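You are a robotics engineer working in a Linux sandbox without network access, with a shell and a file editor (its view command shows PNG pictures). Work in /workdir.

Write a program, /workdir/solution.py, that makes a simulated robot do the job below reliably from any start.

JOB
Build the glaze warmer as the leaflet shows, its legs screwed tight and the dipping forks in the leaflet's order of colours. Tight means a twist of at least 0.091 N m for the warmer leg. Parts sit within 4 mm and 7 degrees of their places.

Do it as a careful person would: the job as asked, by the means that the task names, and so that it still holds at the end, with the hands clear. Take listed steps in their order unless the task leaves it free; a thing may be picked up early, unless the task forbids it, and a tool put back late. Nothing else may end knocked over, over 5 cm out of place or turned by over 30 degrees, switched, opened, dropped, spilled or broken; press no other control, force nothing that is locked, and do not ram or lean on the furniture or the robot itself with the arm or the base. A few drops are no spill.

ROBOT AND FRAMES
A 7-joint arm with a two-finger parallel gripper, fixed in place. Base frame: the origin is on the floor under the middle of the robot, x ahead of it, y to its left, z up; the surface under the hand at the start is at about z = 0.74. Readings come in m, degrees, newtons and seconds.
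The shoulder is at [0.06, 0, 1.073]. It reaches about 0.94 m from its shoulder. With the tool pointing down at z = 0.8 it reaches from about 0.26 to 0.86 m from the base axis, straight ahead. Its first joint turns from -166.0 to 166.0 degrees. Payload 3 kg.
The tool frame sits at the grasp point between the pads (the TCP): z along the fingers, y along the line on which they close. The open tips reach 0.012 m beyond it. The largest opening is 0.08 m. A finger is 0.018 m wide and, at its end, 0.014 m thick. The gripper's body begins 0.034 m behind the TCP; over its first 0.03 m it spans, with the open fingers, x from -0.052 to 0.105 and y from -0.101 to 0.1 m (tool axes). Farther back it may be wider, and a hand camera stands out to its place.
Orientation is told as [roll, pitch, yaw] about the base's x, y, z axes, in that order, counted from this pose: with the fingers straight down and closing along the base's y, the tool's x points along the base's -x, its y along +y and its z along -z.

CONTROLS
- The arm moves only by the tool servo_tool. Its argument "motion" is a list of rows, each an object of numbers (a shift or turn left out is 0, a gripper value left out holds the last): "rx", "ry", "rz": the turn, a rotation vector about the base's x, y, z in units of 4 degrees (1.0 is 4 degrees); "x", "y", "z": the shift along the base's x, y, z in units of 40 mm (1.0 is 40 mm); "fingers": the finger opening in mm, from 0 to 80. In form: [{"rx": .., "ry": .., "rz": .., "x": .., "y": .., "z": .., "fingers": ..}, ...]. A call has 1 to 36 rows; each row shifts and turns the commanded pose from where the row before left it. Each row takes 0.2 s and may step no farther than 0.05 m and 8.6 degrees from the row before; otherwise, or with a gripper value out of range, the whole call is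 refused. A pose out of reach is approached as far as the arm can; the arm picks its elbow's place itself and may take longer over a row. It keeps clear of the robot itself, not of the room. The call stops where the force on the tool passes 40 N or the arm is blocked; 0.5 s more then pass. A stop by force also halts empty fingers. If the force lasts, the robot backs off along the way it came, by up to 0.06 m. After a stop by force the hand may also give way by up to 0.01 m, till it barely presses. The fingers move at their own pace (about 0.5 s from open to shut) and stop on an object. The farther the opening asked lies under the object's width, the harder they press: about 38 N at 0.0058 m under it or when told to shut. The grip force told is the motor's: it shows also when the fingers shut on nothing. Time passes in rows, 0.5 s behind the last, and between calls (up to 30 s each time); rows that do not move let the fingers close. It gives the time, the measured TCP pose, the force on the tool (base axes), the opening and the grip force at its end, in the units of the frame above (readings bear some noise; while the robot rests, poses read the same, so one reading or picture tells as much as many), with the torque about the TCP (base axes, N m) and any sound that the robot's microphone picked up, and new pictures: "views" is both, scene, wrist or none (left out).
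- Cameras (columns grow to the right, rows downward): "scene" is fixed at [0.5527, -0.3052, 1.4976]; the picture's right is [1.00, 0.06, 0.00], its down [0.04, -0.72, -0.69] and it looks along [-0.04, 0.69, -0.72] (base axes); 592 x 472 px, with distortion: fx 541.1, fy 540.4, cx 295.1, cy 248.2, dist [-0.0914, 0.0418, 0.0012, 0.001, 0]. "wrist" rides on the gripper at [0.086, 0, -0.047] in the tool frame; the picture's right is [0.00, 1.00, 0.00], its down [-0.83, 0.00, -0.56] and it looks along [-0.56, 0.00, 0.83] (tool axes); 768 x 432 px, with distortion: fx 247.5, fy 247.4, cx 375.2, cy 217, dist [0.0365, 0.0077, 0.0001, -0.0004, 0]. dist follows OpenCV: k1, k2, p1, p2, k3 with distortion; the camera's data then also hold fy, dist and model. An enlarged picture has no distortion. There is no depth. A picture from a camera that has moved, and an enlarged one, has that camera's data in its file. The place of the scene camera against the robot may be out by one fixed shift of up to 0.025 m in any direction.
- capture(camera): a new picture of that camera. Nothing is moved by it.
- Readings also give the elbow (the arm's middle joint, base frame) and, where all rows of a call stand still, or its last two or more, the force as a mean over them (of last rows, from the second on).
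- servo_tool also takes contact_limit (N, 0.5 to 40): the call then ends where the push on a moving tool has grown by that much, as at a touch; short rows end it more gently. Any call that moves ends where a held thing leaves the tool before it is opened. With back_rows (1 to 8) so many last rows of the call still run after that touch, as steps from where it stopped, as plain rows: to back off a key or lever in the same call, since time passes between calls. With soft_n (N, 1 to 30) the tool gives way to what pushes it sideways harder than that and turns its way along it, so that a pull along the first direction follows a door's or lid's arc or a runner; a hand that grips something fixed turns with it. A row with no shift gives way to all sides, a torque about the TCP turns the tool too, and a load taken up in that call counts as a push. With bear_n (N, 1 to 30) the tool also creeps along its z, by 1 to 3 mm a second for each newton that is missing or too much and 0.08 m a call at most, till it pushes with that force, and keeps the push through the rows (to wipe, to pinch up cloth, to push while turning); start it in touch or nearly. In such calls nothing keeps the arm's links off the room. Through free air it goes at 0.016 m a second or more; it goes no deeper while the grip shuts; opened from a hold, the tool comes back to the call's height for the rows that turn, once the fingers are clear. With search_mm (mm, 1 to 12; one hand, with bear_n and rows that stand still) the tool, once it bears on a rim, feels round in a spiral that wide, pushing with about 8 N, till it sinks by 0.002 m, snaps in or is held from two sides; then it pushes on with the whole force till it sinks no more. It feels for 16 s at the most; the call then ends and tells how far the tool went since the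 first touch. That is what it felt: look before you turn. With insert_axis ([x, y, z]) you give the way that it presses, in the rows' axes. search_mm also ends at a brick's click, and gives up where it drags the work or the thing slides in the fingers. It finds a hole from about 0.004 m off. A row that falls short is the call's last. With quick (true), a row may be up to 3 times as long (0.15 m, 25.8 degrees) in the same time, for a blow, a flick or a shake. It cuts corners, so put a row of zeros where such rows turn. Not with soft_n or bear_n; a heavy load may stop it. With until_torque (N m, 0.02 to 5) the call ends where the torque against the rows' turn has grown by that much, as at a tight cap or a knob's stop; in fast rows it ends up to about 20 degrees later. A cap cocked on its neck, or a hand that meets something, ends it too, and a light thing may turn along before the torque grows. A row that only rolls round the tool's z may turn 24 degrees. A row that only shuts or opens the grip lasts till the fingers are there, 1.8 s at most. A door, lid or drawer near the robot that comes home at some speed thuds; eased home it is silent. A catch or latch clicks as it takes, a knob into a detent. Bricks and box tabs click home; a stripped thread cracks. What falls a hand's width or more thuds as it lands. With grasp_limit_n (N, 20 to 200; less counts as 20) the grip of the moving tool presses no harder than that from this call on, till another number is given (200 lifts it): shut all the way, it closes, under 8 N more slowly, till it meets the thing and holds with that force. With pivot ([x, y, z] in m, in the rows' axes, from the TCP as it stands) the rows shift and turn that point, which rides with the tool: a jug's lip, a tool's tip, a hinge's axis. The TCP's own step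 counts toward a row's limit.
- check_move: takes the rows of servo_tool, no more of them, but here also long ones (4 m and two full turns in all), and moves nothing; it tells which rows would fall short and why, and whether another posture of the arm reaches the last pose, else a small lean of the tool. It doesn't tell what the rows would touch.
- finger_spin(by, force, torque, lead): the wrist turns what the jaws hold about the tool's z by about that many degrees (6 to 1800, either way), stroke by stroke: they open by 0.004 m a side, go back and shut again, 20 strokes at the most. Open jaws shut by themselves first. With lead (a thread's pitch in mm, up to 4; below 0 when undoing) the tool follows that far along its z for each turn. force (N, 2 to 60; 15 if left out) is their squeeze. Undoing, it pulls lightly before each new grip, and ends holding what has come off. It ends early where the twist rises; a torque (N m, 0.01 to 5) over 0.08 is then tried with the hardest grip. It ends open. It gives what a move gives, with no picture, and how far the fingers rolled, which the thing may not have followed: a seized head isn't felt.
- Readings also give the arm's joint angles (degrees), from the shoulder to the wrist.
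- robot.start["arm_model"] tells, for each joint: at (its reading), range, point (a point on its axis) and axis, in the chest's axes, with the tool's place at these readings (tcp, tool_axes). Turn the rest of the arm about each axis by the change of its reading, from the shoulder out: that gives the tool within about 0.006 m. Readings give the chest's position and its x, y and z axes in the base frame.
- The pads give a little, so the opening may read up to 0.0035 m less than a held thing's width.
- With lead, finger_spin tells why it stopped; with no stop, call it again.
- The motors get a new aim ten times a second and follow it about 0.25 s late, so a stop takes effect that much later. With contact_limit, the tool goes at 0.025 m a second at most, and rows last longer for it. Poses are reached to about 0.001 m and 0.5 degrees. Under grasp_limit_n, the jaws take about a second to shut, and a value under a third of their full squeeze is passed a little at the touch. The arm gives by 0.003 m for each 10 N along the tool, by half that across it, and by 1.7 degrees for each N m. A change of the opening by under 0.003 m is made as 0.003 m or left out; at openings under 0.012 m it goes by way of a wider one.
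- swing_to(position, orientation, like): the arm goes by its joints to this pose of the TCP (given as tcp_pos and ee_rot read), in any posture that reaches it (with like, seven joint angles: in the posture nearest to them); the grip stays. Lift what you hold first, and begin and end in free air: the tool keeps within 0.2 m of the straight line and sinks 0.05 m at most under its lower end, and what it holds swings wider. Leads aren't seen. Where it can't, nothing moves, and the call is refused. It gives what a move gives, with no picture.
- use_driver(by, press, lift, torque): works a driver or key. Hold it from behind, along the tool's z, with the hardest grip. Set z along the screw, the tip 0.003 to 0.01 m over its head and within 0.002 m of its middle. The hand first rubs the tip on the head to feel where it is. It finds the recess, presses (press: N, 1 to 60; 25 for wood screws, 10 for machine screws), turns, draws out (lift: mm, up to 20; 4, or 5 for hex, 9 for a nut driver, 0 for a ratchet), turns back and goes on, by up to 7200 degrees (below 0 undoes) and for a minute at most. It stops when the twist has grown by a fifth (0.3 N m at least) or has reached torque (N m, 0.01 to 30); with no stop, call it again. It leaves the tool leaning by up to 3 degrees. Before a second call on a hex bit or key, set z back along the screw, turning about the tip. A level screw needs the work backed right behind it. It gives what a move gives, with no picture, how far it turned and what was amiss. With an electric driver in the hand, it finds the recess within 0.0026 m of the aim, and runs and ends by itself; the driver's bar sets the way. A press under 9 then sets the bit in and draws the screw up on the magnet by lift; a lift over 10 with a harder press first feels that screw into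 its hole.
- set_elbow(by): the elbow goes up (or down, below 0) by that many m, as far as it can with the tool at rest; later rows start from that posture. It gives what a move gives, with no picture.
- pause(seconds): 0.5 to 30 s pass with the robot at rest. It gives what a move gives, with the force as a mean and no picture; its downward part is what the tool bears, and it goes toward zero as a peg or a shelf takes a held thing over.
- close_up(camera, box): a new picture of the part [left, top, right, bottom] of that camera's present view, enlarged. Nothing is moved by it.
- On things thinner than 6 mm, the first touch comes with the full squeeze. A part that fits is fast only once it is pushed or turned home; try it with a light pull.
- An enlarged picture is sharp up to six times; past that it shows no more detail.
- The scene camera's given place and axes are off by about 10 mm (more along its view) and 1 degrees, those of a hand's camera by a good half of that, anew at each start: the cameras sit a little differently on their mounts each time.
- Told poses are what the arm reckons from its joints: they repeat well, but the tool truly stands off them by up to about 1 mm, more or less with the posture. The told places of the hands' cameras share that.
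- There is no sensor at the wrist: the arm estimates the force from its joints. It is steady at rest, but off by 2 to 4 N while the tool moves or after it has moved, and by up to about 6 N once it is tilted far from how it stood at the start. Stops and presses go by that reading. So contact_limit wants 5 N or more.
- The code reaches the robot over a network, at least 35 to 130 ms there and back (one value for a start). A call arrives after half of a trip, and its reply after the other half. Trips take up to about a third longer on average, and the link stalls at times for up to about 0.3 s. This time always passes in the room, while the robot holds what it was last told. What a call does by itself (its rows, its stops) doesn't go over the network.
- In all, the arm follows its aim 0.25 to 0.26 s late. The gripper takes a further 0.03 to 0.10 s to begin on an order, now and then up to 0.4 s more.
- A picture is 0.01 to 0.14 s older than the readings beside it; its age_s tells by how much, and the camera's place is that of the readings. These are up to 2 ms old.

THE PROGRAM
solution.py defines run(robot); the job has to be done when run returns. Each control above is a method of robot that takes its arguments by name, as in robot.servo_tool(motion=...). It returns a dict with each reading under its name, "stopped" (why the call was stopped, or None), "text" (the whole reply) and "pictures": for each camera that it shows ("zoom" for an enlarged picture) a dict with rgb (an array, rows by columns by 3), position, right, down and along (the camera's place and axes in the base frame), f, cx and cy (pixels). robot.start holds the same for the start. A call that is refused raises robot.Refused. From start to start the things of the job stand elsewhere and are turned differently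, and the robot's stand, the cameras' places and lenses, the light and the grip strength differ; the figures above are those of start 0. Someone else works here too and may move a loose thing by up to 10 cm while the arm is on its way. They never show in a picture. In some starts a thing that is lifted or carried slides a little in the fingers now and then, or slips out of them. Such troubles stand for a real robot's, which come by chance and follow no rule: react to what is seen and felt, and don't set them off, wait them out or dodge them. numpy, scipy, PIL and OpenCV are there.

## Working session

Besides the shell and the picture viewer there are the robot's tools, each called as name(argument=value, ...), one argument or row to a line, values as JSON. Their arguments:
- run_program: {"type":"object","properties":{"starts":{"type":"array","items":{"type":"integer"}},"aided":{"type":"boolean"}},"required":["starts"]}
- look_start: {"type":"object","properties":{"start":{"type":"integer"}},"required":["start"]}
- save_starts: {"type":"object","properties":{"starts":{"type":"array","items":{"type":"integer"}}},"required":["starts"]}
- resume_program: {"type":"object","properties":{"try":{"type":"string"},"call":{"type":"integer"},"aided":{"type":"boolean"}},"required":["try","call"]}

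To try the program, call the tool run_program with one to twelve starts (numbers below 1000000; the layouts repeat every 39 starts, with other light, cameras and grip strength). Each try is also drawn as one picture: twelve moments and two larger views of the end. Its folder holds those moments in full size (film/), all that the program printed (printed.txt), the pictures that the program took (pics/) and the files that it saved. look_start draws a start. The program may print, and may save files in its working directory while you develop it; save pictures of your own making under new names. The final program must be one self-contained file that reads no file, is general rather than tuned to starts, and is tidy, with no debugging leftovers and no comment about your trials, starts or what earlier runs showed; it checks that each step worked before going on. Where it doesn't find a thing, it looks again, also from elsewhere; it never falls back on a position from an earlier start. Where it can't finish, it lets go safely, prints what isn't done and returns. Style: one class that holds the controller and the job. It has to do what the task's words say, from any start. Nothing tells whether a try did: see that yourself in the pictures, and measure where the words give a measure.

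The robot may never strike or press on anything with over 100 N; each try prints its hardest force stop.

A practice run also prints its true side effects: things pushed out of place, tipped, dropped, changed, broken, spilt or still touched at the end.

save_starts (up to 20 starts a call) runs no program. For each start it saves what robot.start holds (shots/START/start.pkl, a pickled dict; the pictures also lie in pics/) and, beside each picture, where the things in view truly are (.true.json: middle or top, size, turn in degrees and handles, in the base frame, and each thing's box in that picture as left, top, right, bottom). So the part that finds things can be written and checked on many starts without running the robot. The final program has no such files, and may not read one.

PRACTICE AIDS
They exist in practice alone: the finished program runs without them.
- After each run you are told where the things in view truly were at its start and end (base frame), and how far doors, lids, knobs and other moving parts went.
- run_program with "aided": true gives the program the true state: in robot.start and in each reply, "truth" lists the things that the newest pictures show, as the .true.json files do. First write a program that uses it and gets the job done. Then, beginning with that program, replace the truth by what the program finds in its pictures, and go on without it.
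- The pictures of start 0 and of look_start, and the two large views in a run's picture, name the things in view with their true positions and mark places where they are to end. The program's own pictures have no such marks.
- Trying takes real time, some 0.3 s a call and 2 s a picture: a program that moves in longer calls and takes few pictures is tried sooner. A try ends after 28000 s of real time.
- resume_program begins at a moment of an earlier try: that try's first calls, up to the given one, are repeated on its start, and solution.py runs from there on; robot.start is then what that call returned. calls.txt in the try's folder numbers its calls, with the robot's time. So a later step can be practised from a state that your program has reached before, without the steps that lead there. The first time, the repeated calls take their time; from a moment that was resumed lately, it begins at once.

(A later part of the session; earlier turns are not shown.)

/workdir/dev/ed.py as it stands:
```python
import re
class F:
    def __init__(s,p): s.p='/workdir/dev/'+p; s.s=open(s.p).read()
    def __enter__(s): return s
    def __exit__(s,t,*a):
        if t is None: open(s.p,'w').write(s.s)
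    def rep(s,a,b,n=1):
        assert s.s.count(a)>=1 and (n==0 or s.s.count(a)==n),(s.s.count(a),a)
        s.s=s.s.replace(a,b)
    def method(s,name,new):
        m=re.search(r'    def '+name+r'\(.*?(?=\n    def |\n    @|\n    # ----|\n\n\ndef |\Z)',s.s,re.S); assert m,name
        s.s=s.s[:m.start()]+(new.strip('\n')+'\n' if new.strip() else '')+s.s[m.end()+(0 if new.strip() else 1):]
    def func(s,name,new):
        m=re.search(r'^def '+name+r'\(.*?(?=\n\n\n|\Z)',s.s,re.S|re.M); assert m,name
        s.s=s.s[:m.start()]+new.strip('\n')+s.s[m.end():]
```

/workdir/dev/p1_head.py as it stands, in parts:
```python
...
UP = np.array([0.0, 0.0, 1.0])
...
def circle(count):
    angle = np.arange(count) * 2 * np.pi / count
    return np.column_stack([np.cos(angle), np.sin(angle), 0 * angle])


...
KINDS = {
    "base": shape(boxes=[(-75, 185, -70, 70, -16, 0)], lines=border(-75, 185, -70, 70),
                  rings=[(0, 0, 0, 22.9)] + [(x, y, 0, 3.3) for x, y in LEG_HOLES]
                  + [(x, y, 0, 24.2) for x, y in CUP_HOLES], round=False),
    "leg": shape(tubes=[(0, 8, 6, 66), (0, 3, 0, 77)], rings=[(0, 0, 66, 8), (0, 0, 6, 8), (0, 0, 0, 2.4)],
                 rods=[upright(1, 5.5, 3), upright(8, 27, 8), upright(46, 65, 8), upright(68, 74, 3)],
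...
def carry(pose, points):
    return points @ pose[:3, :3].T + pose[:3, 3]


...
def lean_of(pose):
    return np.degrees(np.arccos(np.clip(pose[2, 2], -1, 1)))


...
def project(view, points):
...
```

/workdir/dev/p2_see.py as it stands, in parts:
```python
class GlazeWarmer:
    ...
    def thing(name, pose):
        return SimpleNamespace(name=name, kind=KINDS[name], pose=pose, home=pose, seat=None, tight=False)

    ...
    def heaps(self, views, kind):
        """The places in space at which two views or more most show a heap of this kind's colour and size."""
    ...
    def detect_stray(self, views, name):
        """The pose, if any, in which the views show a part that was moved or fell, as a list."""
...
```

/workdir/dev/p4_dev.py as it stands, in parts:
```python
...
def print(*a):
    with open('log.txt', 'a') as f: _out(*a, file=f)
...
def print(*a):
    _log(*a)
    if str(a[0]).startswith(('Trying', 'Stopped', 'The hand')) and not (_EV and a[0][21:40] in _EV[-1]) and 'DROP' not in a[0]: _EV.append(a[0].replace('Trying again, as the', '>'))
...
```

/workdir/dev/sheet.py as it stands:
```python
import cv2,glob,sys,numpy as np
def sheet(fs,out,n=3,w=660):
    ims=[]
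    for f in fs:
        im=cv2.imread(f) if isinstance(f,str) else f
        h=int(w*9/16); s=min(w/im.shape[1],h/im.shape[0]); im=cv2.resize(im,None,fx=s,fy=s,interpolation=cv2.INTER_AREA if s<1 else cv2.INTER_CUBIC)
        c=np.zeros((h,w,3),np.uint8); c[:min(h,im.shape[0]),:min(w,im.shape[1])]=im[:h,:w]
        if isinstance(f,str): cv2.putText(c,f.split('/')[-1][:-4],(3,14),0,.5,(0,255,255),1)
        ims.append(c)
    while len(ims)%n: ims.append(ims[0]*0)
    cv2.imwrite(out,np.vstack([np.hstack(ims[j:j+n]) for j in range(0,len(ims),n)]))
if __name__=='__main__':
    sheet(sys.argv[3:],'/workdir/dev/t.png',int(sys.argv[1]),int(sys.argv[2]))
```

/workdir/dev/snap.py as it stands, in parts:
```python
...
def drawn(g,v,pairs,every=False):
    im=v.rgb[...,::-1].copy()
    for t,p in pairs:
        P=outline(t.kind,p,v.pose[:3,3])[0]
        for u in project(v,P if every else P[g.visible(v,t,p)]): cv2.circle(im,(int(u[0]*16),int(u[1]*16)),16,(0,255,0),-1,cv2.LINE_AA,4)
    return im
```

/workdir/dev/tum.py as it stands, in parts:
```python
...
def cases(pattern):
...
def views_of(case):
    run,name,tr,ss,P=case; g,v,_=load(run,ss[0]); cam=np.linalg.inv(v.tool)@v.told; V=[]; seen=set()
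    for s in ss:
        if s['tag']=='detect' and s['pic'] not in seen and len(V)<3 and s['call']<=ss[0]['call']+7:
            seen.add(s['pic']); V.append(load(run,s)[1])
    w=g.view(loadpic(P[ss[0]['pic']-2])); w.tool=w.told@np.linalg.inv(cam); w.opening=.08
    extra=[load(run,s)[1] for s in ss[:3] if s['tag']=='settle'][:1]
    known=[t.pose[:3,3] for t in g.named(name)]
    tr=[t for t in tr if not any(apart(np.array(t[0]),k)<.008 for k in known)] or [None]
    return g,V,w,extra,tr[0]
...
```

run_program(
  starts=[0,1,2,3,4,6,8,10,12,13],
  aided=true,
)

```text
start 0: the program ran to its end; ended at 1368 s after 511 calls; force stops 0; side effects: none; picture: runs/033_start0/film.png
truly, at the start (base frame, m): warmer base middle [0.499, 0.315, 0.758], turned -45.0 degrees; candle holder middle [0.382, 0.467, 0.759], turned -45.0 degrees; tealight middle [0.247, 0.596, 0.758], turned 162.0 degrees; wind screen middle [0.304, 0.683, 0.766], turned 21.0 degrees; top plate middle [0.419, 0.593, 0.766], turned -45.0 degrees; glaze pot middle [0.795, 0.229, 0.775], turned -35.0 degrees; glaze pot lid middle [0.651, 0.349, 0.765], turned 73.0 degrees; dip cup middle [0.652, 0.195, 0.767], turned -74.0 degrees; dip cup middle [0.746, 0.124, 0.767], turned -45.0 degrees; blue dipping fork middle [0.666, 0.069, 0.811], turned -45.0 degrees; green dipping fork middle [0.603, 0.133, 0.811], turned -45.0 degrees; yellow dipping fork middle [0.698, 0.037, 0.811], turned -45.0 degrees; pink dipping fork middle [0.635, 0.101, 0.811], turned -45.0 degrees; warmer leg middle [0.221, 0.514, 0.798], turned -45.0 degrees; warmer leg middle [0.253, 0.483, 0.798], turned -45.0 degrees; warmer leg middle [0.285, 0.451, 0.798], turned -45.0 degrees
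truly, at the end (base frame, m): warmer base middle [0.498, 0.314, 0.758], turned -45.0 degrees; wind screen middle [0.331, 0.539, 0.777], turned 115.0 degrees; top plate middle [0.472, 0.339, 0.829], turned -45.0 degrees; glaze pot middle [0.441, 0.371, 0.842], turned -46.0 degrees; glaze pot lid middle [0.459, 0.352, 0.877], turned 77.0 degrees; dip cup middle [0.538, 0.227, 0.776], turned -154.0 degrees; dip cup middle [0.584, 0.274, 0.776], turned -128.0 degrees; blue dipping fork middle [0.667, 0.069, 0.811], turned -45.0 degrees; green dipping fork middle [0.603, 0.133, 0.811], turned -45.0 degrees; yellow dipping fork middle [0.698, 0.037, 0.811], turned -45.0 degrees; pink dipping fork middle [0.635, 0.101, 0.811], turned -45.0 degrees; warmer leg middle [0.399, 0.353, 0.799], turned 16.0 degrees; warmer leg middle [0.459, 0.414, 0.799], turned -28.0 degrees; warmer leg middle [0.459, 0.292, 0.799], turned -39.0 degrees; warmer leg middle [0.52, 0.353, 0.799], turned -38.0 degrees; beech work board middle [0.538, 0.353, 0.745], turned -45.0 degrees
#155 holder DROP21 (lift 117 way 96) | #176 detour holder | #215 tealight DROP3 (lift 110 way 139) | #261 screen DROP-6 (lift 119 way 159) | > screen can't be reached. | #329 cup DROP-0 (lift 42 way 113) | #375 cup DROP16 (lift 91 way 158) | #421 pot DROP4 (lift 119 way 172) | #469 lid DROP-3 (lift 145 way 2)

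start 1: the program ran to its end; ended at 1884 s after 595 calls; force stops 0; side effects: none; picture: runs/033_start1/film.png
truly, at the start (base frame, m): warmer base middle [0.481, 0.389, 0.758], turned 132.0 degrees; candle holder middle [0.296, 0.723, 0.759], turned 1.0 degrees; tealight middle [0.305, 0.616, 0.758], turned -64.0 degrees; wind screen middle [0.234, 0.668, 0.766], turned -147.0 degrees; top plate middle [0.419, 0.663, 0.766], turned -45.0 degrees; glaze pot middle [0.748, 0.37, 0.775], turned -53.0 degrees; glaze pot lid middle [0.614, 0.506, 0.765], turned -70.0 degrees; dip cup middle [0.674, 0.244, 0.767], turned -121.0 degrees; dip cup middle [0.844, 0.228, 0.767], turned 160.0 degrees; blue dipping fork middle [0.666, 0.14, 0.811], turned -45.0 degrees; green dipping fork middle [0.603, 0.203, 0.811], turned -45.0 degrees; yellow dipping fork middle [0.698, 0.108, 0.811], turned -45.0 degrees; pink dipping fork middle [0.635, 0.171, 0.811], turned -45.0 degrees; warmer leg middle [0.221, 0.585, 0.798], turned -45.0 degrees; warmer leg middle [0.253, 0.553, 0.798], turned -45.0 degrees; warmer leg middle [0.285, 0.521, 0.798], turned -45.0 degrees
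truly, at the end (base frame, m): warmer base middle [0.481, 0.388, 0.758], turned 132.0 degrees; top plate middle [0.505, 0.361, 0.829], turned 132.0 degrees; glaze pot middle [0.535, 0.33, 0.842], turned 132.0 degrees; glaze pot lid middle [0.518, 0.349, 0.877], turned 113.0 degrees; dip cup middle [0.446, 0.478, 0.776], turned -131.0 degrees; dip cup middle [0.408, 0.426, 0.788], turned 29.0 degrees; green dipping fork middle [0.603, 0.203, 0.811], turned -45.0 degrees; pink dipping fork middle [0.635, 0.171, 0.811], turned -45.0 degrees; warmer leg middle [0.457, 0.351, 0.799], turned 10.0 degrees; warmer leg middle [0.514, 0.287, 0.799], turned -25.0 degrees; beech work board middle [0.538, 0.424, 0.745], turned -45.0 degrees; fork block middle [0.651, 0.156, 0.781], turned -45.0 degrees; leg block middle [0.268, 0.537, 0.758], turned -45.0 degrees; warmer leaflet middle [0.71, 0.645, 0.873], turned -45.0 degrees; plate rest middle [0.414, 0.668, 0.757], turned -45.0 degrees
#154 holder DROP0 (lift 88 way 163) | #200 tealight DROP-13 (lift 107 way 50) | #245 screen DROP-25 (lift 115 way 315) | #308 cup DROP-9 (lift 120 way 148) | #354 cup DROP-35 (lift 126 way 436) | Trying again, as not found: cup. | > cup can't be reached. | #447 pot DROP3 (lift 119 way 210) | #474 pot could not be reached for something in the way (lift 0 way 0) | Trying again, as not found: cup. | #552 lid DROP-12 (lift 147 way 68)

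start 2: the program ran to its end; ended at 2250 s after 641 calls; force stops 0; side effects: warmer screen is still touched; picture: runs/033_start2/film.png
truly, at the start (base frame, m): warmer base middle [0.53, 0.343, 0.758], turned -48.0 degrees; candle holder middle [0.402, 0.51, 0.759], turned 125.0 degrees; tealight middle [0.368, 0.558, 0.758], turned -48.0 degrees; wind screen middle [0.33, 0.683, 0.766], turned 26.0 degrees; top plate middle [0.463, 0.624, 0.766], turned -48.0 degrees; glaze pot middle [0.816, 0.248, 0.775], turned 55.0 degrees; glaze pot lid middle [0.606, 0.472, 0.765], turned 146.0 degrees; dip cup middle [0.671, 0.21, 0.767], turned -28.0 degrees; dip cup middle [0.826, 0.117, 0.767], turned -45.0 degrees; blue dipping fork middle [0.687, 0.089, 0.811], turned -48.0 degrees; green dipping fork middle [0.626, 0.156, 0.811], turned -48.0 degrees; yellow dipping fork middle [0.717, 0.056, 0.811], turned -48.0 degrees; pink dipping fork middle [0.656, 0.123, 0.811], turned -48.0 degrees; warmer leg middle [0.262, 0.555, 0.798], turned -48.0 degrees; warmer leg middle [0.293, 0.522, 0.798], turned -48.0 degrees; warmer leg middle [0.323, 0.489, 0.798], turned -48.0 degrees
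truly, at the end (base frame, m): warmer base middle [0.529, 0.342, 0.758], turned -47.0 degrees; tealight middle [0.49, 0.381, 0.777], turned -88.0 degrees; wind screen middle [0.12, 0.131, 0.072], turned 96.0 degrees; top plate middle [0.505, 0.368, 0.829], turned -47.0 degrees; glaze pot middle [0.559, 0.352, 0.856], turned -30.0 degrees; glaze pot lid middle [0.606, 0.472, 0.765], turned 146.0 degrees; dip cup middle [0.565, 0.253, 0.776], turned -112.0 degrees; dip cup middle [0.614, 0.299, 0.776], turned -132.0 degrees; blue dipping fork middle [0.687, 0.089, 0.811], turned -48.0 degrees; green dipping fork middle [0.626, 0.156, 0.811], turned -48.0 degrees; yellow dipping fork middle [0.717, 0.056, 0.811], turned -48.0 degrees; pink dipping fork middle [0.657, 0.123, 0.811], turned -48.0 degrees; warmer leg middle [0.43, 0.384, 0.799], turned 12.0 degrees; warmer leg middle [0.494, 0.443, 0.799], turned -7.0 degrees; warmer leg middle [0.489, 0.321, 0.799], turned -24.0 degrees; warmer leg middle [0.552, 0.38, 0.799], turned -26.0 degrees
#94 leg slid [-1.  1. 11.] [-0. -0. -0.] sh0.94 lift 16 way 1 | #162 holder DROP-28 (lift 117 way 120) | #183 detour holder | #193 holder slid [1. 0. 2.] [-0.  4. -0.] sh0.98 lift 7 way 185 | #225 tealight DROP-0 (lift 104 way 68) | #271 screen DROP-0 (lift 106 way 335) | #297 screen was missed by the fingers (lift 0 way 0) | > screen can't be reached. | #359 cup DROP2 (lift 81 way 88) | #407 cup DROP-0 (lift 82 way 18) | #455 pot DROP-34 (lift 127 way 265) | Trying again, as not found: pot. | #521 detour pot | #523 pot is not where it was (lift 0 way 0) | #542 detour pot | #544 pot is not where it was (lift 0 way 0) | Trying again, as not found: pot. | #598 detour pot | #600 pot is not where it was (lift 0 way 0)

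start 3: the program ran to its end; ended at 1205 s after 504 calls; force stops 0; side effects: none; picture: runs/033_start3/film.png
truly, at the start (base frame, m): warmer base middle [0.534, 0.35, 0.758], turned -45.0 degrees; candle holder middle [0.383, 0.549, 0.759], turned -11.0 degrees; tealight middle [0.322, 0.588, 0.758], turned -36.0 degrees; wind screen middle [0.343, 0.719, 0.766], turned -73.0 degrees; top plate middle [0.454, 0.628, 0.766], turned -45.0 degrees; glaze pot middle [0.838, 0.251, 0.775], turned -45.0 degrees; glaze pot lid middle [0.655, 0.464, 0.765], turned 66.0 degrees; dip cup middle [0.689, 0.238, 0.767], turned -102.0 degrees; dip cup middle [0.781, 0.159, 0.767], turned -45.0 degrees; blue dipping fork middle [0.702, 0.104, 0.811], turned -45.0 degrees; green dipping fork middle [0.638, 0.168, 0.811], turned -45.0 degrees; yellow dipping fork middle [0.734, 0.072, 0.811], turned -45.0 degrees; pink dipping fork middle [0.67, 0.136, 0.811], turned -45.0 degrees; warmer leg middle [0.256, 0.55, 0.798], turned -45.0 degrees; warmer leg middle [0.288, 0.518, 0.798], turned -45.0 degrees; warmer leg middle [0.32, 0.486, 0.798], turned -45.0 degrees
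truly, at the end (base frame, m): warmer base middle [0.534, 0.349, 0.758], turned -45.0 degrees; top plate middle [0.509, 0.376, 0.829], turned -45.0 degrees; glaze pot middle [0.478, 0.408, 0.842], turned -45.0 degrees; glaze pot lid middle [0.495, 0.391, 0.877], turned -76.0 degrees; dip cup middle [0.574, 0.263, 0.776], turned 142.0 degrees; dip cup middle [0.623, 0.309, 0.776], turned -60.0 degrees; blue dipping fork middle [0.702, 0.104, 0.811], turned -45.0 degrees; green dipping fork middle [0.638, 0.168, 0.811], turned -45.0 degrees; yellow dipping fork middle [0.734, 0.072, 0.811], turned -45.0 degrees; pink dipping fork middle [0.67, 0.136, 0.811], turned -45.0 degrees; warmer leg middle [0.434, 0.388, 0.799], turned 14.0 degrees; warmer leg middle [0.495, 0.327, 0.799], turned -24.0 degrees; warmer leg middle [0.556, 0.388, 0.799], turned -24.0 degrees; beech work board middle [0.573, 0.389, 0.745], turned -45.0 degrees; leg block middle [0.304, 0.502, 0.758], turned -45.0 degrees; plate rest middle [0.449, 0.633, 0.757], turned -45.0 degrees
#155 holder DROP-19 (lift 115 way 14) | #203 tealight DROP-0 (lift 98 way 154) | #227 tealight is not where it was (lift 0 way 0) | #262 screen DROP0 (lift 105 way 6) | #323 cup DROP2 (lift 49 way 79) | #369 cup DROP-8 (lift 89 way 7) | #417 pot DROP-5 (lift 116 way 18) | #462 lid DROP-0 (lift 133 way 23)

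start 4: the program ran to its end; ended at 2259 s after 629 calls; force stops 0; side effects: none; picture: runs/033_start4/film.png
truly, at the start (base frame, m): warmer base middle [0.357, 0.385, 0.758], turned -45.0 degrees; candle holder middle [0.234, 0.531, 0.759], turned -69.0 degrees; tealight middle [0.154, 0.602, 0.758], turned -102.0 degrees; wind screen middle [0.191, 0.752, 0.766], turned 115.0 degrees; top plate middle [0.277, 0.663, 0.766], turned -45.0 degrees; glaze pot middle [0.703, 0.262, 0.775], turned 65.0 degrees; glaze pot lid middle [0.458, 0.522, 0.765], turned 97.0 degrees; dip cup middle [0.513, 0.245, 0.767], turned 134.0 degrees; dip cup middle [0.639, 0.15, 0.767], turned -70.0 degrees; blue dipping fork middle [0.525, 0.14, 0.811], turned -45.0 degrees; green dipping fork middle [0.461, 0.203, 0.811], turned -45.0 degrees; yellow dipping fork middle [0.557, 0.108, 0.811], turned -45.0 degrees; pink dipping fork middle [0.493, 0.171, 0.811], turned -45.0 degrees; warmer leg middle [0.08, 0.585, 0.798], turned -45.0 degrees; warmer leg middle [0.111, 0.553, 0.798], turned -45.0 degrees; warmer leg middle [0.143, 0.521, 0.798], turned -45.0 degrees
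truly, at the end (base frame, m): warmer base middle [0.357, 0.384, 0.758], turned -45.0 degrees; tealight middle [0.316, 0.422, 0.777], turned -132.0 degrees; wind screen middle [0.317, 0.422, 0.782], turned 30.0 degrees; top plate middle [0.331, 0.41, 0.829], turned -45.0 degrees; glaze pot middle [0.708, 0.409, 0.8], turned -129.0 degrees; glaze pot lid middle [0.458, 0.522, 0.765], turned 97.0 degrees; dip cup middle [0.396, 0.296, 0.776], turned 15.0 degrees; dip cup middle [0.444, 0.345, 0.776], turned -83.0 degrees; blue dipping fork middle [0.525, 0.14, 0.811], turned -45.0 degrees; green dipping fork middle [0.462, 0.203, 0.811], turned -45.0 degrees; yellow dipping fork middle [0.557, 0.108, 0.811], turned -45.0 degrees; pink dipping fork middle [0.493, 0.171, 0.811], turned -45.0 degrees; warmer leg middle [0.257, 0.423, 0.799], turned 16.0 degrees; warmer leg middle [0.317, 0.484, 0.799], turned 3.0 degrees; warmer leg middle [0.318, 0.362, 0.799], turned -47.0 degrees; warmer leg middle [0.378, 0.423, 0.799], turned -19.0 degrees
#154 holder DROP-33 (lift 113 way 129) | #200 tealight DROP-0 (lift 100 way 63) | #246 screen DROP-9 (lift 119 way 4) | #305 cup slipped out of the fingers (lift 77 way 1) | #324 cup DROP0 (lift 76 way 123) | #370 cup DROP0 (lift 56 way 63) | #416 pot DROP-31 (lift 120 way 94) | Trying again, as not found: pot. | #551 detour pot | #553 pot is not where it was (lift 0 way 0) | Trying again, as not found: pot.

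start 6: the program ran to its end; ended at 1296 s after 505 calls; force stops 0; side effects: none; picture: runs/033_start6/film.png
truly, at the start (base frame, m): warmer base middle [0.463, 0.35, 0.758], turned -45.0 degrees; candle holder middle [0.346, 0.502, 0.759], turned -45.0 degrees; tealight middle [0.262, 0.555, 0.758], turned 121.0 degrees; wind screen middle [0.276, 0.713, 0.766], turned -134.0 degrees; top plate middle [0.383, 0.628, 0.766], turned -45.0 degrees; glaze pot middle [0.841, 0.199, 0.775], turned 27.0 degrees; glaze pot lid middle [0.515, 0.493, 0.765], turned 109.0 degrees; dip cup middle [0.747, 0.099, 0.767], turned 56.0 degrees; dip cup middle [0.731, 0.28, 0.767], turned 121.0 degrees; blue dipping fork middle [0.631, 0.104, 0.811], turned -45.0 degrees; green dipping fork middle [0.567, 0.168, 0.811], turned -45.0 degrees; yellow dipping fork middle [0.663, 0.072, 0.811], turned -45.0 degrees; pink dipping fork middle [0.599, 0.136, 0.811], turned -45.0 degrees; warmer leg middle [0.186, 0.55, 0.798], turned -45.0 degrees; warmer leg middle [0.217, 0.518, 0.798], turned -45.0 degrees; warmer leg middle [0.249, 0.486, 0.798], turned -45.0 degrees
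truly, at the end (base frame, m): warmer base middle [0.463, 0.348, 0.758], turned -45.0 degrees; wind screen middle [0.422, 0.388, 0.782], turned -157.0 degrees; top plate middle [0.437, 0.373, 0.829], turned -45.0 degrees; glaze pot middle [0.405, 0.405, 0.842], turned -43.0 degrees; glaze pot lid middle [0.423, 0.388, 0.877], turned 1.0 degrees; dip cup middle [0.551, 0.309, 0.776], turned 69.0 degrees; dip cup middle [0.503, 0.262, 0.776], turned 38.0 degrees; blue dipping fork middle [0.631, 0.104, 0.811], turned -45.0 degrees; green dipping fork middle [0.568, 0.168, 0.811], turned -45.0 degrees; yellow dipping fork middle [0.663, 0.072, 0.811], turned -45.0 degrees; pink dipping fork middle [0.599, 0.136, 0.811], turned -45.0 degrees; warmer leg middle [0.363, 0.387, 0.799], turned 9.0 degrees; warmer leg middle [0.424, 0.448, 0.799], turned -24.0 degrees; warmer leg middle [0.424, 0.326, 0.799], turned -32.0 degrees; beech work board middle [0.502, 0.389, 0.745], turned -45.0 degrees; leg block middle [0.233, 0.502, 0.758], turned -45.0 degrees
#154 holder DROP-11 (lift 115 way 31) | #200 tealight DROP-0 (lift 98 way 116) | #248 screen DROP0 (lift 107 way 6) | #309 cup DROP0 (lift 32 way 3) | #355 cup DROP-0 (lift 78 way 30) | #401 pot DROP-15 (lift 122 way 443) | #463 lid DROP-0 (lift 134 way 79)

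start 8: the program ran to its end; ended at 2496 s after 748 calls; force stops 1, the hardest at 40 N; side effects: none; picture: runs/033_start8/film.png
truly, at the start (base frame, m): warmer base middle [0.463, 0.353, 0.758], turned -43.0 degrees; candle holder middle [0.3, 0.555, 0.759], turned 116.0 degrees; tealight middle [0.255, 0.705, 0.758], turned 123.0 degrees; wind screen middle [0.206, 0.64, 0.766], turned 58.0 degrees; top plate middle [0.373, 0.628, 0.766], turned -43.0 degrees; glaze pot middle [0.797, 0.262, 0.775], turned 140.0 degrees; glaze pot lid middle [0.587, 0.43, 0.765], turned -143.0 degrees; dip cup middle [0.643, 0.239, 0.767], turned -43.0 degrees; dip cup middle [0.769, 0.125, 0.767], turned 120.0 degrees; blue dipping fork middle [0.639, 0.113, 0.811], turned -43.0 degrees; green dipping fork middle [0.573, 0.175, 0.811], turned -43.0 degrees; yellow dipping fork middle [0.672, 0.083, 0.811], turned -43.0 degrees; pink dipping fork middle [0.606, 0.144, 0.811], turned -43.0 degrees; warmer leg middle [0.179, 0.544, 0.798], turned -43.0 degrees; warmer leg middle [0.211, 0.513, 0.798], turned -43.0 degrees; warmer leg middle [0.244, 0.482, 0.798], turned -43.0 degrees
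truly, at the end (base frame, m): warmer base middle [0.46, 0.351, 0.758], turned -43.0 degrees; top plate middle [0.434, 0.374, 0.829], turned -43.0 degrees; glaze pot middle [0.402, 0.404, 0.842], turned -42.0 degrees; glaze pot lid middle [0.684, 0.482, 0.756], turned 63.0 degrees; dip cup middle [0.503, 0.265, 0.776], turned 4.0 degrees; dip cup middle [0.549, 0.315, 0.776], turned 36.0 degrees; blue dipping fork middle [0.639, 0.113, 0.811], turned -43.0 degrees; green dipping fork middle [0.573, 0.175, 0.811], turned -43.0 degrees; yellow dipping fork middle [0.672, 0.083, 0.811], turned -43.0 degrees; pink dipping fork middle [0.606, 0.144, 0.811], turned -43.0 degrees; warmer leg middle [0.359, 0.386, 0.799], turned 15.0 degrees; warmer leg middle [0.422, 0.327, 0.799], turned -27.0 degrees; warmer leg middle [0.48, 0.39, 0.799], turned -28.0 degrees; fork block middle [0.622, 0.129, 0.781], turned -43.0 degrees; beech work board middle [0.5, 0.393, 0.745], turned -43.0 degrees
#157 holder DROP1 (lift 120 way 2) | #204 tealight DROP-0 (lift 106 way 179) | #250 screen DROP0 (lift 107 way 188) | #311 cup DROP-13 (lift 51 way 127) | #344 search cup | #348 doubt cup 0.51 6 | #348 doubt cup 0.72 7 | #351 doubt cup 0.46 3 | #351 doubt cup 0.86 7 | #353 doubt cup 0.51 5 | #353 doubt cup 1.00 9 | #355 doubt cup 0.45 5 | #355 doubt cup 0.99 9 | > cup sits askew. | #387 cup DROP34 (lift 100 way 204) | #434 pot DROP32 (lift 120 way 327) | #467 pot is not where it was (lift 0 way 0) | #521 lid DROP9 (lift 145 way 89) | Trying again, as not found: lid.

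start 10: the program ran to its end; ended at 1413 s after 537 calls; force stops 0; side effects: none; picture: runs/033_start10/film.png
truly, at the start (base frame, m): warmer base middle [0.493, 0.325, 0.758], turned -45.0 degrees; candle holder middle [0.377, 0.478, 0.759], turned -45.0 degrees; tealight middle [0.325, 0.513, 0.758], turned 132.0 degrees; wind screen middle [0.306, 0.675, 0.766], turned 58.0 degrees; top plate middle [0.415, 0.603, 0.766], turned -45.0 degrees; glaze pot middle [0.74, 0.284, 0.775], turned -76.0 degrees; glaze pot lid middle [0.617, 0.394, 0.765], turned -179.0 degrees; dip cup middle [0.796, 0.177, 0.767], turned -48.0 degrees; dip cup middle [0.762, 0.092, 0.767], turned -46.0 degrees; blue dipping fork middle [0.66, 0.078, 0.811], turned -45.0 degrees; green dipping fork middle [0.596, 0.142, 0.811], turned -45.0 degrees; yellow dipping fork middle [0.691, 0.046, 0.811], turned -45.0 degrees; pink dipping fork middle [0.628, 0.11, 0.811], turned -45.0 degrees; warmer leg middle [0.217, 0.526, 0.798], turned -45.0 degrees; warmer leg middle [0.248, 0.494, 0.798], turned -45.0 degrees; warmer leg middle [0.28, 0.462, 0.798], turned -45.0 degrees
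truly, at the end (base frame, m): warmer base middle [0.492, 0.324, 0.758], turned -45.0 degrees; wind screen middle [0.453, 0.362, 0.782], turned 104.0 degrees; top plate middle [0.465, 0.349, 0.829], turned -45.0 degrees; glaze pot middle [0.435, 0.381, 0.842], turned -45.0 degrees; glaze pot lid middle [0.453, 0.362, 0.877], turned 167.0 degrees; dip cup middle [0.532, 0.236, 0.776], turned -146.0 degrees; dip cup middle [0.578, 0.284, 0.776], turned -102.0 degrees; blue dipping fork middle [0.66, 0.078, 0.811], turned -45.0 degrees; green dipping fork middle [0.597, 0.142, 0.811], turned -45.0 degrees; yellow dipping fork middle [0.691, 0.046, 0.811], turned -45.0 degrees; pink dipping fork middle [0.628, 0.11, 0.811], turned -45.0 degrees; warmer leg middle [0.392, 0.363, 0.799], turned 15.0 degrees; warmer leg middle [0.453, 0.302, 0.799], turned -23.0 degrees; warmer leg middle [0.514, 0.363, 0.799], turned -19.0 degrees; beech work board middle [0.532, 0.364, 0.745], turned -45.0 degrees; leg block middle [0.264, 0.478, 0.758], turned -46.0 degrees
#155 holder DROP1 (lift 115 way 110) | #176 detour holder | #216 tealight DROP-2 (lift 115 way 159) | #237 detour tealight | #279 screen DROP16 (lift 119 way 259) | #340 cup DROP0 (lift 67 way 135) | #386 cup DROP-0 (lift 61 way 260) | #432 pot DROP0 (lift 108 way 218) | #460 pot could not be reached for something in the way (lift 0 way 0) | #497 lid DROP-2 (lift 145 way 159)

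start 12: the program ran to its end; ended at 1539 s after 567 calls; force stops 0; side effects: none; picture: runs/033_start12/film.png
truly, at the start (base frame, m): warmer base middle [0.499, 0.456, 0.758], turned -45.0 degrees; candle holder middle [0.246, 0.727, 0.759], turned 83.0 degrees; tealight middle [0.343, 0.622, 0.758], turned 123.0 degrees; wind screen middle [0.284, 0.797, 0.766], turned -47.0 degrees; top plate middle [0.419, 0.734, 0.766], turned -45.0 degrees; glaze pot middle [0.775, 0.423, 0.775], turned -62.0 degrees; glaze pot lid middle [0.59, 0.591, 0.765], turned 29.0 degrees; dip cup middle [0.675, 0.336, 0.767], turned -45.0 degrees; dip cup middle [0.757, 0.238, 0.767], turned 71.0 degrees; blue dipping fork middle [0.666, 0.21, 0.811], turned -45.0 degrees; green dipping fork middle [0.603, 0.274, 0.811], turned -45.0 degrees; yellow dipping fork middle [0.698, 0.179, 0.811], turned -45.0 degrees; pink dipping fork middle [0.635, 0.242, 0.811], turned -45.0 degrees; warmer leg middle [0.221, 0.656, 0.798], turned -45.0 degrees; warmer leg middle [0.253, 0.624, 0.798], turned -45.0 degrees; warmer leg middle [0.285, 0.592, 0.798], turned -45.0 degrees
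truly, at the end (base frame, m): warmer base middle [0.497, 0.455, 0.758], turned -45.0 degrees; tealight middle [0.394, 0.562, 0.769], turned 45.0 degrees; top plate middle [0.473, 0.48, 0.829], turned -45.0 degrees; glaze pot middle [0.442, 0.511, 0.842], turned -45.0 degrees; glaze pot lid middle [0.585, 0.587, 0.766], turned -146.0 degrees; dip cup middle [0.538, 0.368, 0.776], turned -138.0 degrees; dip cup middle [0.586, 0.416, 0.776], turned 39.0 degrees; blue dipping fork middle [0.667, 0.21, 0.811], turned -45.0 degrees; green dipping fork middle [0.603, 0.274, 0.811], turned -45.0 degrees; yellow dipping fork middle [0.698, 0.179, 0.811], turned -45.0 degrees; pink dipping fork middle [0.635, 0.242, 0.811], turned -45.0 degrees; warmer leg middle [0.398, 0.493, 0.799], turned 12.0 degrees; warmer leg middle [0.458, 0.554, 0.799], turned -20.0 degrees; warmer leg middle [0.459, 0.432, 0.799], turned -10.0 degrees; warmer leg middle [0.519, 0.494, 0.799], turned -26.0 degrees; beech work board middle [0.538, 0.495, 0.745], turned -45.0 degrees
#154 holder DROP3 (lift 114 way 137) | #200 tealight DROP-0 (lift 103 way 128) | > tealight can't be reached. | #244 detour screen | #268 screen DROP-0 (lift 101 way 98) | #291 screen is not where it was (lift 0 way 0) | #341 cup DROP-34 (lift 61 way 26) | #387 cup DROP-16 (lift 91 way 30) | #433 pot DROP0 (lift 107 way 89) | #478 lid DROP34 (lift 148 way 112) | Trying again, as not found: lid. | > lid can't be reached.

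start 13: the program ran to its end; ended at 1510 s after 569 calls; force stops 0; side effects: none; picture: runs/033_start13/film.png
truly, at the start (base frame, m): warmer base middle [0.492, 0.388, 0.758], turned -44.0 degrees; candle holder middle [0.33, 0.747, 0.759], turned 146.0 degrees; tealight middle [0.321, 0.573, 0.758], turned -118.0 degrees; wind screen middle [0.26, 0.651, 0.766], turned -44.0 degrees; top plate middle [0.41, 0.665, 0.766], turned -44.0 degrees; glaze pot middle [0.826, 0.279, 0.775], turned -31.0 degrees; glaze pot lid middle [0.623, 0.492, 0.765], turned -128.0 degrees; dip cup middle [0.67, 0.27, 0.767], turned -44.0 degrees; dip cup middle [0.741, 0.2, 0.767], turned -44.0 degrees; blue dipping fork middle [0.662, 0.144, 0.811], turned -44.0 degrees; green dipping fork middle [0.598, 0.207, 0.811], turned -44.0 degrees; yellow dipping fork middle [0.694, 0.113, 0.811], turned -44.0 degrees; pink dipping fork middle [0.63, 0.176, 0.811], turned -44.0 degrees; warmer leg middle [0.213, 0.585, 0.798], turned -44.0 degrees; warmer leg middle [0.245, 0.554, 0.798], turned -44.0 degrees; warmer leg middle [0.277, 0.522, 0.798], turned -44.0 degrees
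truly, at the end (base frame, m): warmer base middle [0.492, 0.387, 0.758], turned -44.0 degrees; top plate middle [0.466, 0.413, 0.829], turned -45.0 degrees; glaze pot middle [0.435, 0.444, 0.842], turned -44.0 degrees; glaze pot lid middle [0.453, 0.426, 0.877], turned 83.0 degrees; dip cup middle [0.533, 0.299, 0.776], turned -44.0 degrees; dip cup middle [0.58, 0.348, 0.776], turned 159.0 degrees; blue dipping fork middle [0.662, 0.144, 0.811], turned -44.0 degrees; green dipping fork middle [0.598, 0.207, 0.811], turned -44.0 degrees; yellow dipping fork middle [0.695, 0.112, 0.811], turned -44.0 degrees; pink dipping fork middle [0.63, 0.176, 0.811], turned -44.0 degrees; warmer leg middle [0.391, 0.425, 0.799], turned 9.0 degrees; warmer leg middle [0.451, 0.486, 0.799], turned -23.0 degrees; warmer leg middle [0.453, 0.365, 0.799], turned -32.0 degrees; beech work board middle [0.531, 0.427, 0.745], turned -44.0 degrees; leg block middle [0.261, 0.538, 0.758], turned -44.0 degrees; plate rest middle [0.405, 0.67, 0.757], turned -44.0 degrees
#157 holder DROP-7 (lift 119 way 221) | #203 tealight DROP-0 (lift 103 way 2) | #249 screen DROP0 (lift 105 way 287) | #274 screen could not be reached for something in the way (lift 0 way 0) | #306 screen could not be reached for something in the way (lift 0 way 0) | #374 cup DROP-16 (lift 54 way 101) | #420 cup DROP-11 (lift 89 way 215) | #441 detour cup | #449 cup slid [-2. -0.  4.] [-0.  1.  0.] sh0.93 lift 65 way 12 | #482 pot DROP30 (lift 111 way 55) | #527 lid DROP-22 (lift 148 way 30)
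```

```bash
cd /workdir; python3 - <<'E'
import glob,ast,re
top=dict(holder=18,tealight=16,screen=32,cup=34,pot=50,lid=31)
for d in sorted(glob.glob('runs/033_*')):
    L=open(d+'/log.txt').read().splitlines(); cur=None; out=[]
    for l in L:
        if l.startswith('TRUTH'):
            n=l.split()[1]; tr=ast.literal_eval(l[l.index('['):]); odd=[t for t in tr if t[1]>2 or abs(t[0][2]*1000-750-top[n]/2)>3 and not(n=='cup' and abs(t[0][2]-.776)<.001 and t[1]==0)]
            cur=[d[9:],n,str(odd[:1]) if odd else ('none' if not tr else ''),[]]; out.append(cur)
        elif cur and l.startswith('  STRAY '+cur[1]):
            sh=[float(x) for x in l.split('[')[0].split()[3:]]; m=re.search(r'lean ([\d.]+)',l)
            cur[3].append(f"{max(sh,default=0):.2f}"+(f"/{float(m[1]):.0f}" if m else '-'))
        elif cur and l.startswith('Stopped'): cur[3].append('FAIL')
    for c in out:
        if c[2] or 'FAIL' in c[3]: print(*c[:3],' '.join(c[3][:6]+c[3][6:][-1:]))
    print('   plain:',' '.join(c[1]+':'+','.join(c[3]) for c in out if not c[2]))
E
```

```text
start0 holder [([0.431, 0.388, 0.775], 0, -3.0)] 0.97/0
start0 screen [([0.331, 0.539, 0.777], 90, 115.0)] 0.88/90 FAIL
start0 cup [([0.564, 0.257, 0.783], 0, -121.0)] 0.97/0
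start0 pot [([0.635, 0.309, 0.779], 41, -60.0)] 0.55- 0.84/41
   plain: tealight:0.94/0 cup:1.10/0 lid:1.03/0
start1 screen [([0.458, 0.45, 0.782], 0, -174.0)] 0.95/0
start1 cup [([0.57, 0.345, 0.853], 14, 131.0)] 0.98/14
start1 cup [([0.408, 0.426, 0.788], 98, 29.0)] 0.47- 0.41- 0.71- 0.54- 0.00- 0.48- FAIL
start1 pot [([0.516, 0.325, 0.845], 53, 86.0)] 0.86/53 0.93/53
   plain: holder:1.02/0 tealight:0.96/0 lid:1.06/0
start10 holder [([0.439, 0.382, 0.775], 0, 8.0)] 0.92/0
start10 tealight [([0.43, 0.388, 0.78], 23, 118.0)] 0.92/24
start10 screen [([0.336, 0.474, 0.766], 180, 109.0)] 1.07/0
start10 cup [([0.588, 0.275, 0.781], 13, -108.0)] 0.99/13
start10 pot [([0.605, 0.357, 0.778], 22, -51.0)] 0.59- 0.85/21 0.56- 0.81/41
start10 lid [([0.458, 0.365, 0.88], 17, 156.0)] 0.92/17
   plain: cup:1.05/0
start12 holder [([0.34, 0.623, 0.775], 0, 68.0)] 0.90/0
start12 tealight [([0.394, 0.562, 0.769], 90, 45.0)] 0.82/0 FAIL
start12 lid [([0.585, 0.587, 0.766], 145, -146.0)] 0.67- 0.64- 0.58- 0.70- 0.58- 0.66- FAIL
   plain: screen:1.07/0,1.07/0 cup:1.06/0 cup:1.10/0 pot:1.04/0
start13 screen [([0.43, 0.454, 0.792], 24, -67.0)] 0.97/24 0.95/26 0.95/0
start13 cup [([0.64, 0.359, 0.777], 38, -100.0)] 0.95/38
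start13 cup [([0.581, 0.348, 0.78], 12, -59.0)] 0.99/12
   plain: holder:1.05/0 tealight:0.94/0 pot:1.08/0 lid:1.07/0
start2 holder [([0.48, 0.414, 0.775], 0, 89.0)] 0.96/0
start2 screen [([0.479, 0.405, 0.792], 26, 2.0)] 0.93/26 0.54- 0.44- 0.73/47 FAIL
start2 cup [([0.599, 0.261, 0.783], 0, -68.0)] 0.98/0
start2 pot [([0.559, 0.352, 0.856], 0, -30.0)] 0.56- 0.44- 0.57- 0.57- 0.52- 0.56- FAIL
   plain: tealight:0.96/0 cup:1.09/0
start3 cup [([0.646, 0.303, 0.783], 0, -149.0)] 0.98/0
   plain: holder:1.07/0 tealight:1.03/0,0.89/0 screen:1.05/0 cup:1.10/0 pot:1.08/0 lid:1.04/0
start4 holder [([0.325, 0.431, 0.772], 13, -17.0)] 0.87/13
start4 cup [([0.412, 0.296, 0.783], 0, 34.0)] 0.97/0
start4 pot [([0.708, 0.409, 0.8], 139, -129.0)] 0.66- 0.62- 0.69- 0.51- 0.56- 0.66- FAIL
   plain: tealight:0.82/0 screen:1.05/0 cup:1.08/0
start6 pot [([0.407, 0.399, 0.839], 20, -38.0)] 0.48- 0.42- 0.72- 0.76/20
   plain: holder:1.03/0 tealight:0.91/0 screen:1.09/0 cup:1.06/0 cup:1.04/0 lid:1.05/0
start8 cup [([0.594, 0.356, 0.769], 5, -89.0)] 0.99/5
start8 pot [([0.448, 0.384, 0.856], 0, -62.0)] 0.59- 0.49- 0.73/46 0.58- 0.44- 0.65- 0.80/0
start8 lid [([0.684, 0.482, 0.756], 145, 63.0)] 0.55- 0.70- 0.65- 0.62- 0.70- 0.50- FAIL
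   plain: holder:1.03/0 tealight:0.92/0 screen:1.01/0 cup:1.08/0
```

```bash
cd /workdir/dev; python3 - <<'E'
from ed import F
with F('tum.py') as f:
    f.rep("s['call']<=ss[0]['call']+7","s['call']<=ss[0]['call']+9")
E
cat > t1.py <<'E'
from tum import *
pat,part,names=sys.argv[1],int(sys.argv[2]),sys.argv[3].split(','); ims=[]; k=0
for c in cases(pat):
    if c[1] not in names and names!=['all']: continue
    g,V,w,extra,tr=views_of(c); kind=KINDS[c[1]]
    odd=tr is None or tr[1]>2 or tr[0][2]>.7505+kind.top/2+.003
    if not odd or tr is None or tr[1]>110: continue
    k+=1
    if k%2!=part: continue
    V=V if len(V)>1 else V+[w]+extra
    t0=time.time(); H=g.heaps(V,kind); r=g.detect_stray(V,c[1]); T=np.array(tr[0])
    f=sorted(g.found,key=lambda e:-e[0]); mid=np.array([-.025*(c[1]=='pot'),0,kind.top/2])
    print(c[0][4:],c[1],'tilt',tr[1],len(V),'heap',[int(np.linalg.norm(h-(carry(f[0][1],kind.top/2*UP) if f and f[0][0]>.75 else T))*1000) for h in H],'|',' '.join(f"{s:.2f}/{np.linalg.norm(carry(p,mid)-T)*1000:.0f}/{lean_of(p):.0f}" for s,p in f[:4]),f'{time.time()-t0:.0f}s',flush=True)
    for i,v in enumerate(V):
        im=drawn(g,v,[(g.thing(c[1],np.eye(4)),f[0][1])] if f else [])
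        for h in H: cv2.circle(im,tuple(int(x) for x in project(v,h)),6,(255,0,0),-1)
        cv2.imwrite(f'/tmp/tu_{k:02d}_{i}.png',im)
E
cat > t1.sh <<'E'
rm -f /tmp/tu_*; export OMP_NUM_THREADS=1; (python3 t1.py "$1" 0 $2 > /tmp/a0 2>&1 & python3 t1.py "$1" 1 $2 > /tmp/a1 2>&1; wait); cat /tmp/a0 /tmp/a1
E
bash t1.sh '033_*' pot; python3 sheet.py 6 300 /tmp/tu_*
```

```text
start1 pot tilt 53 3 heap [225, 36, 182] | 0.60/4/56 0.42/221/48 0.41/226/35 0.38/222/28 81s
start2 pot tilt 0 3 heap [304, 61, 264] | 0.48/45/7 0.47/49/26 0.47/49/9 0.43/43/15 71s
start8 pot tilt 0 3 heap [178, 62, 28] | 0.47/50/10 0.43/46/15 0.43/42/12 0.37/180/53 127s
start0 pot tilt 41 3 heap [4, 73, 41] | 0.83/2/41 0.82/2/41 0.53/7/0 0.52/7/28 87s
start10 pot tilt 22 3 heap [33, 229, 49] | 0.58/2/20 0.56/5/0 0.51/5/16 0.50/9/15 88s
start6 pot tilt 20 3 heap [166, 43, 116] | 0.42/159/8 0.40/164/46 0.39/169/34 0.38/175/23 121s
```

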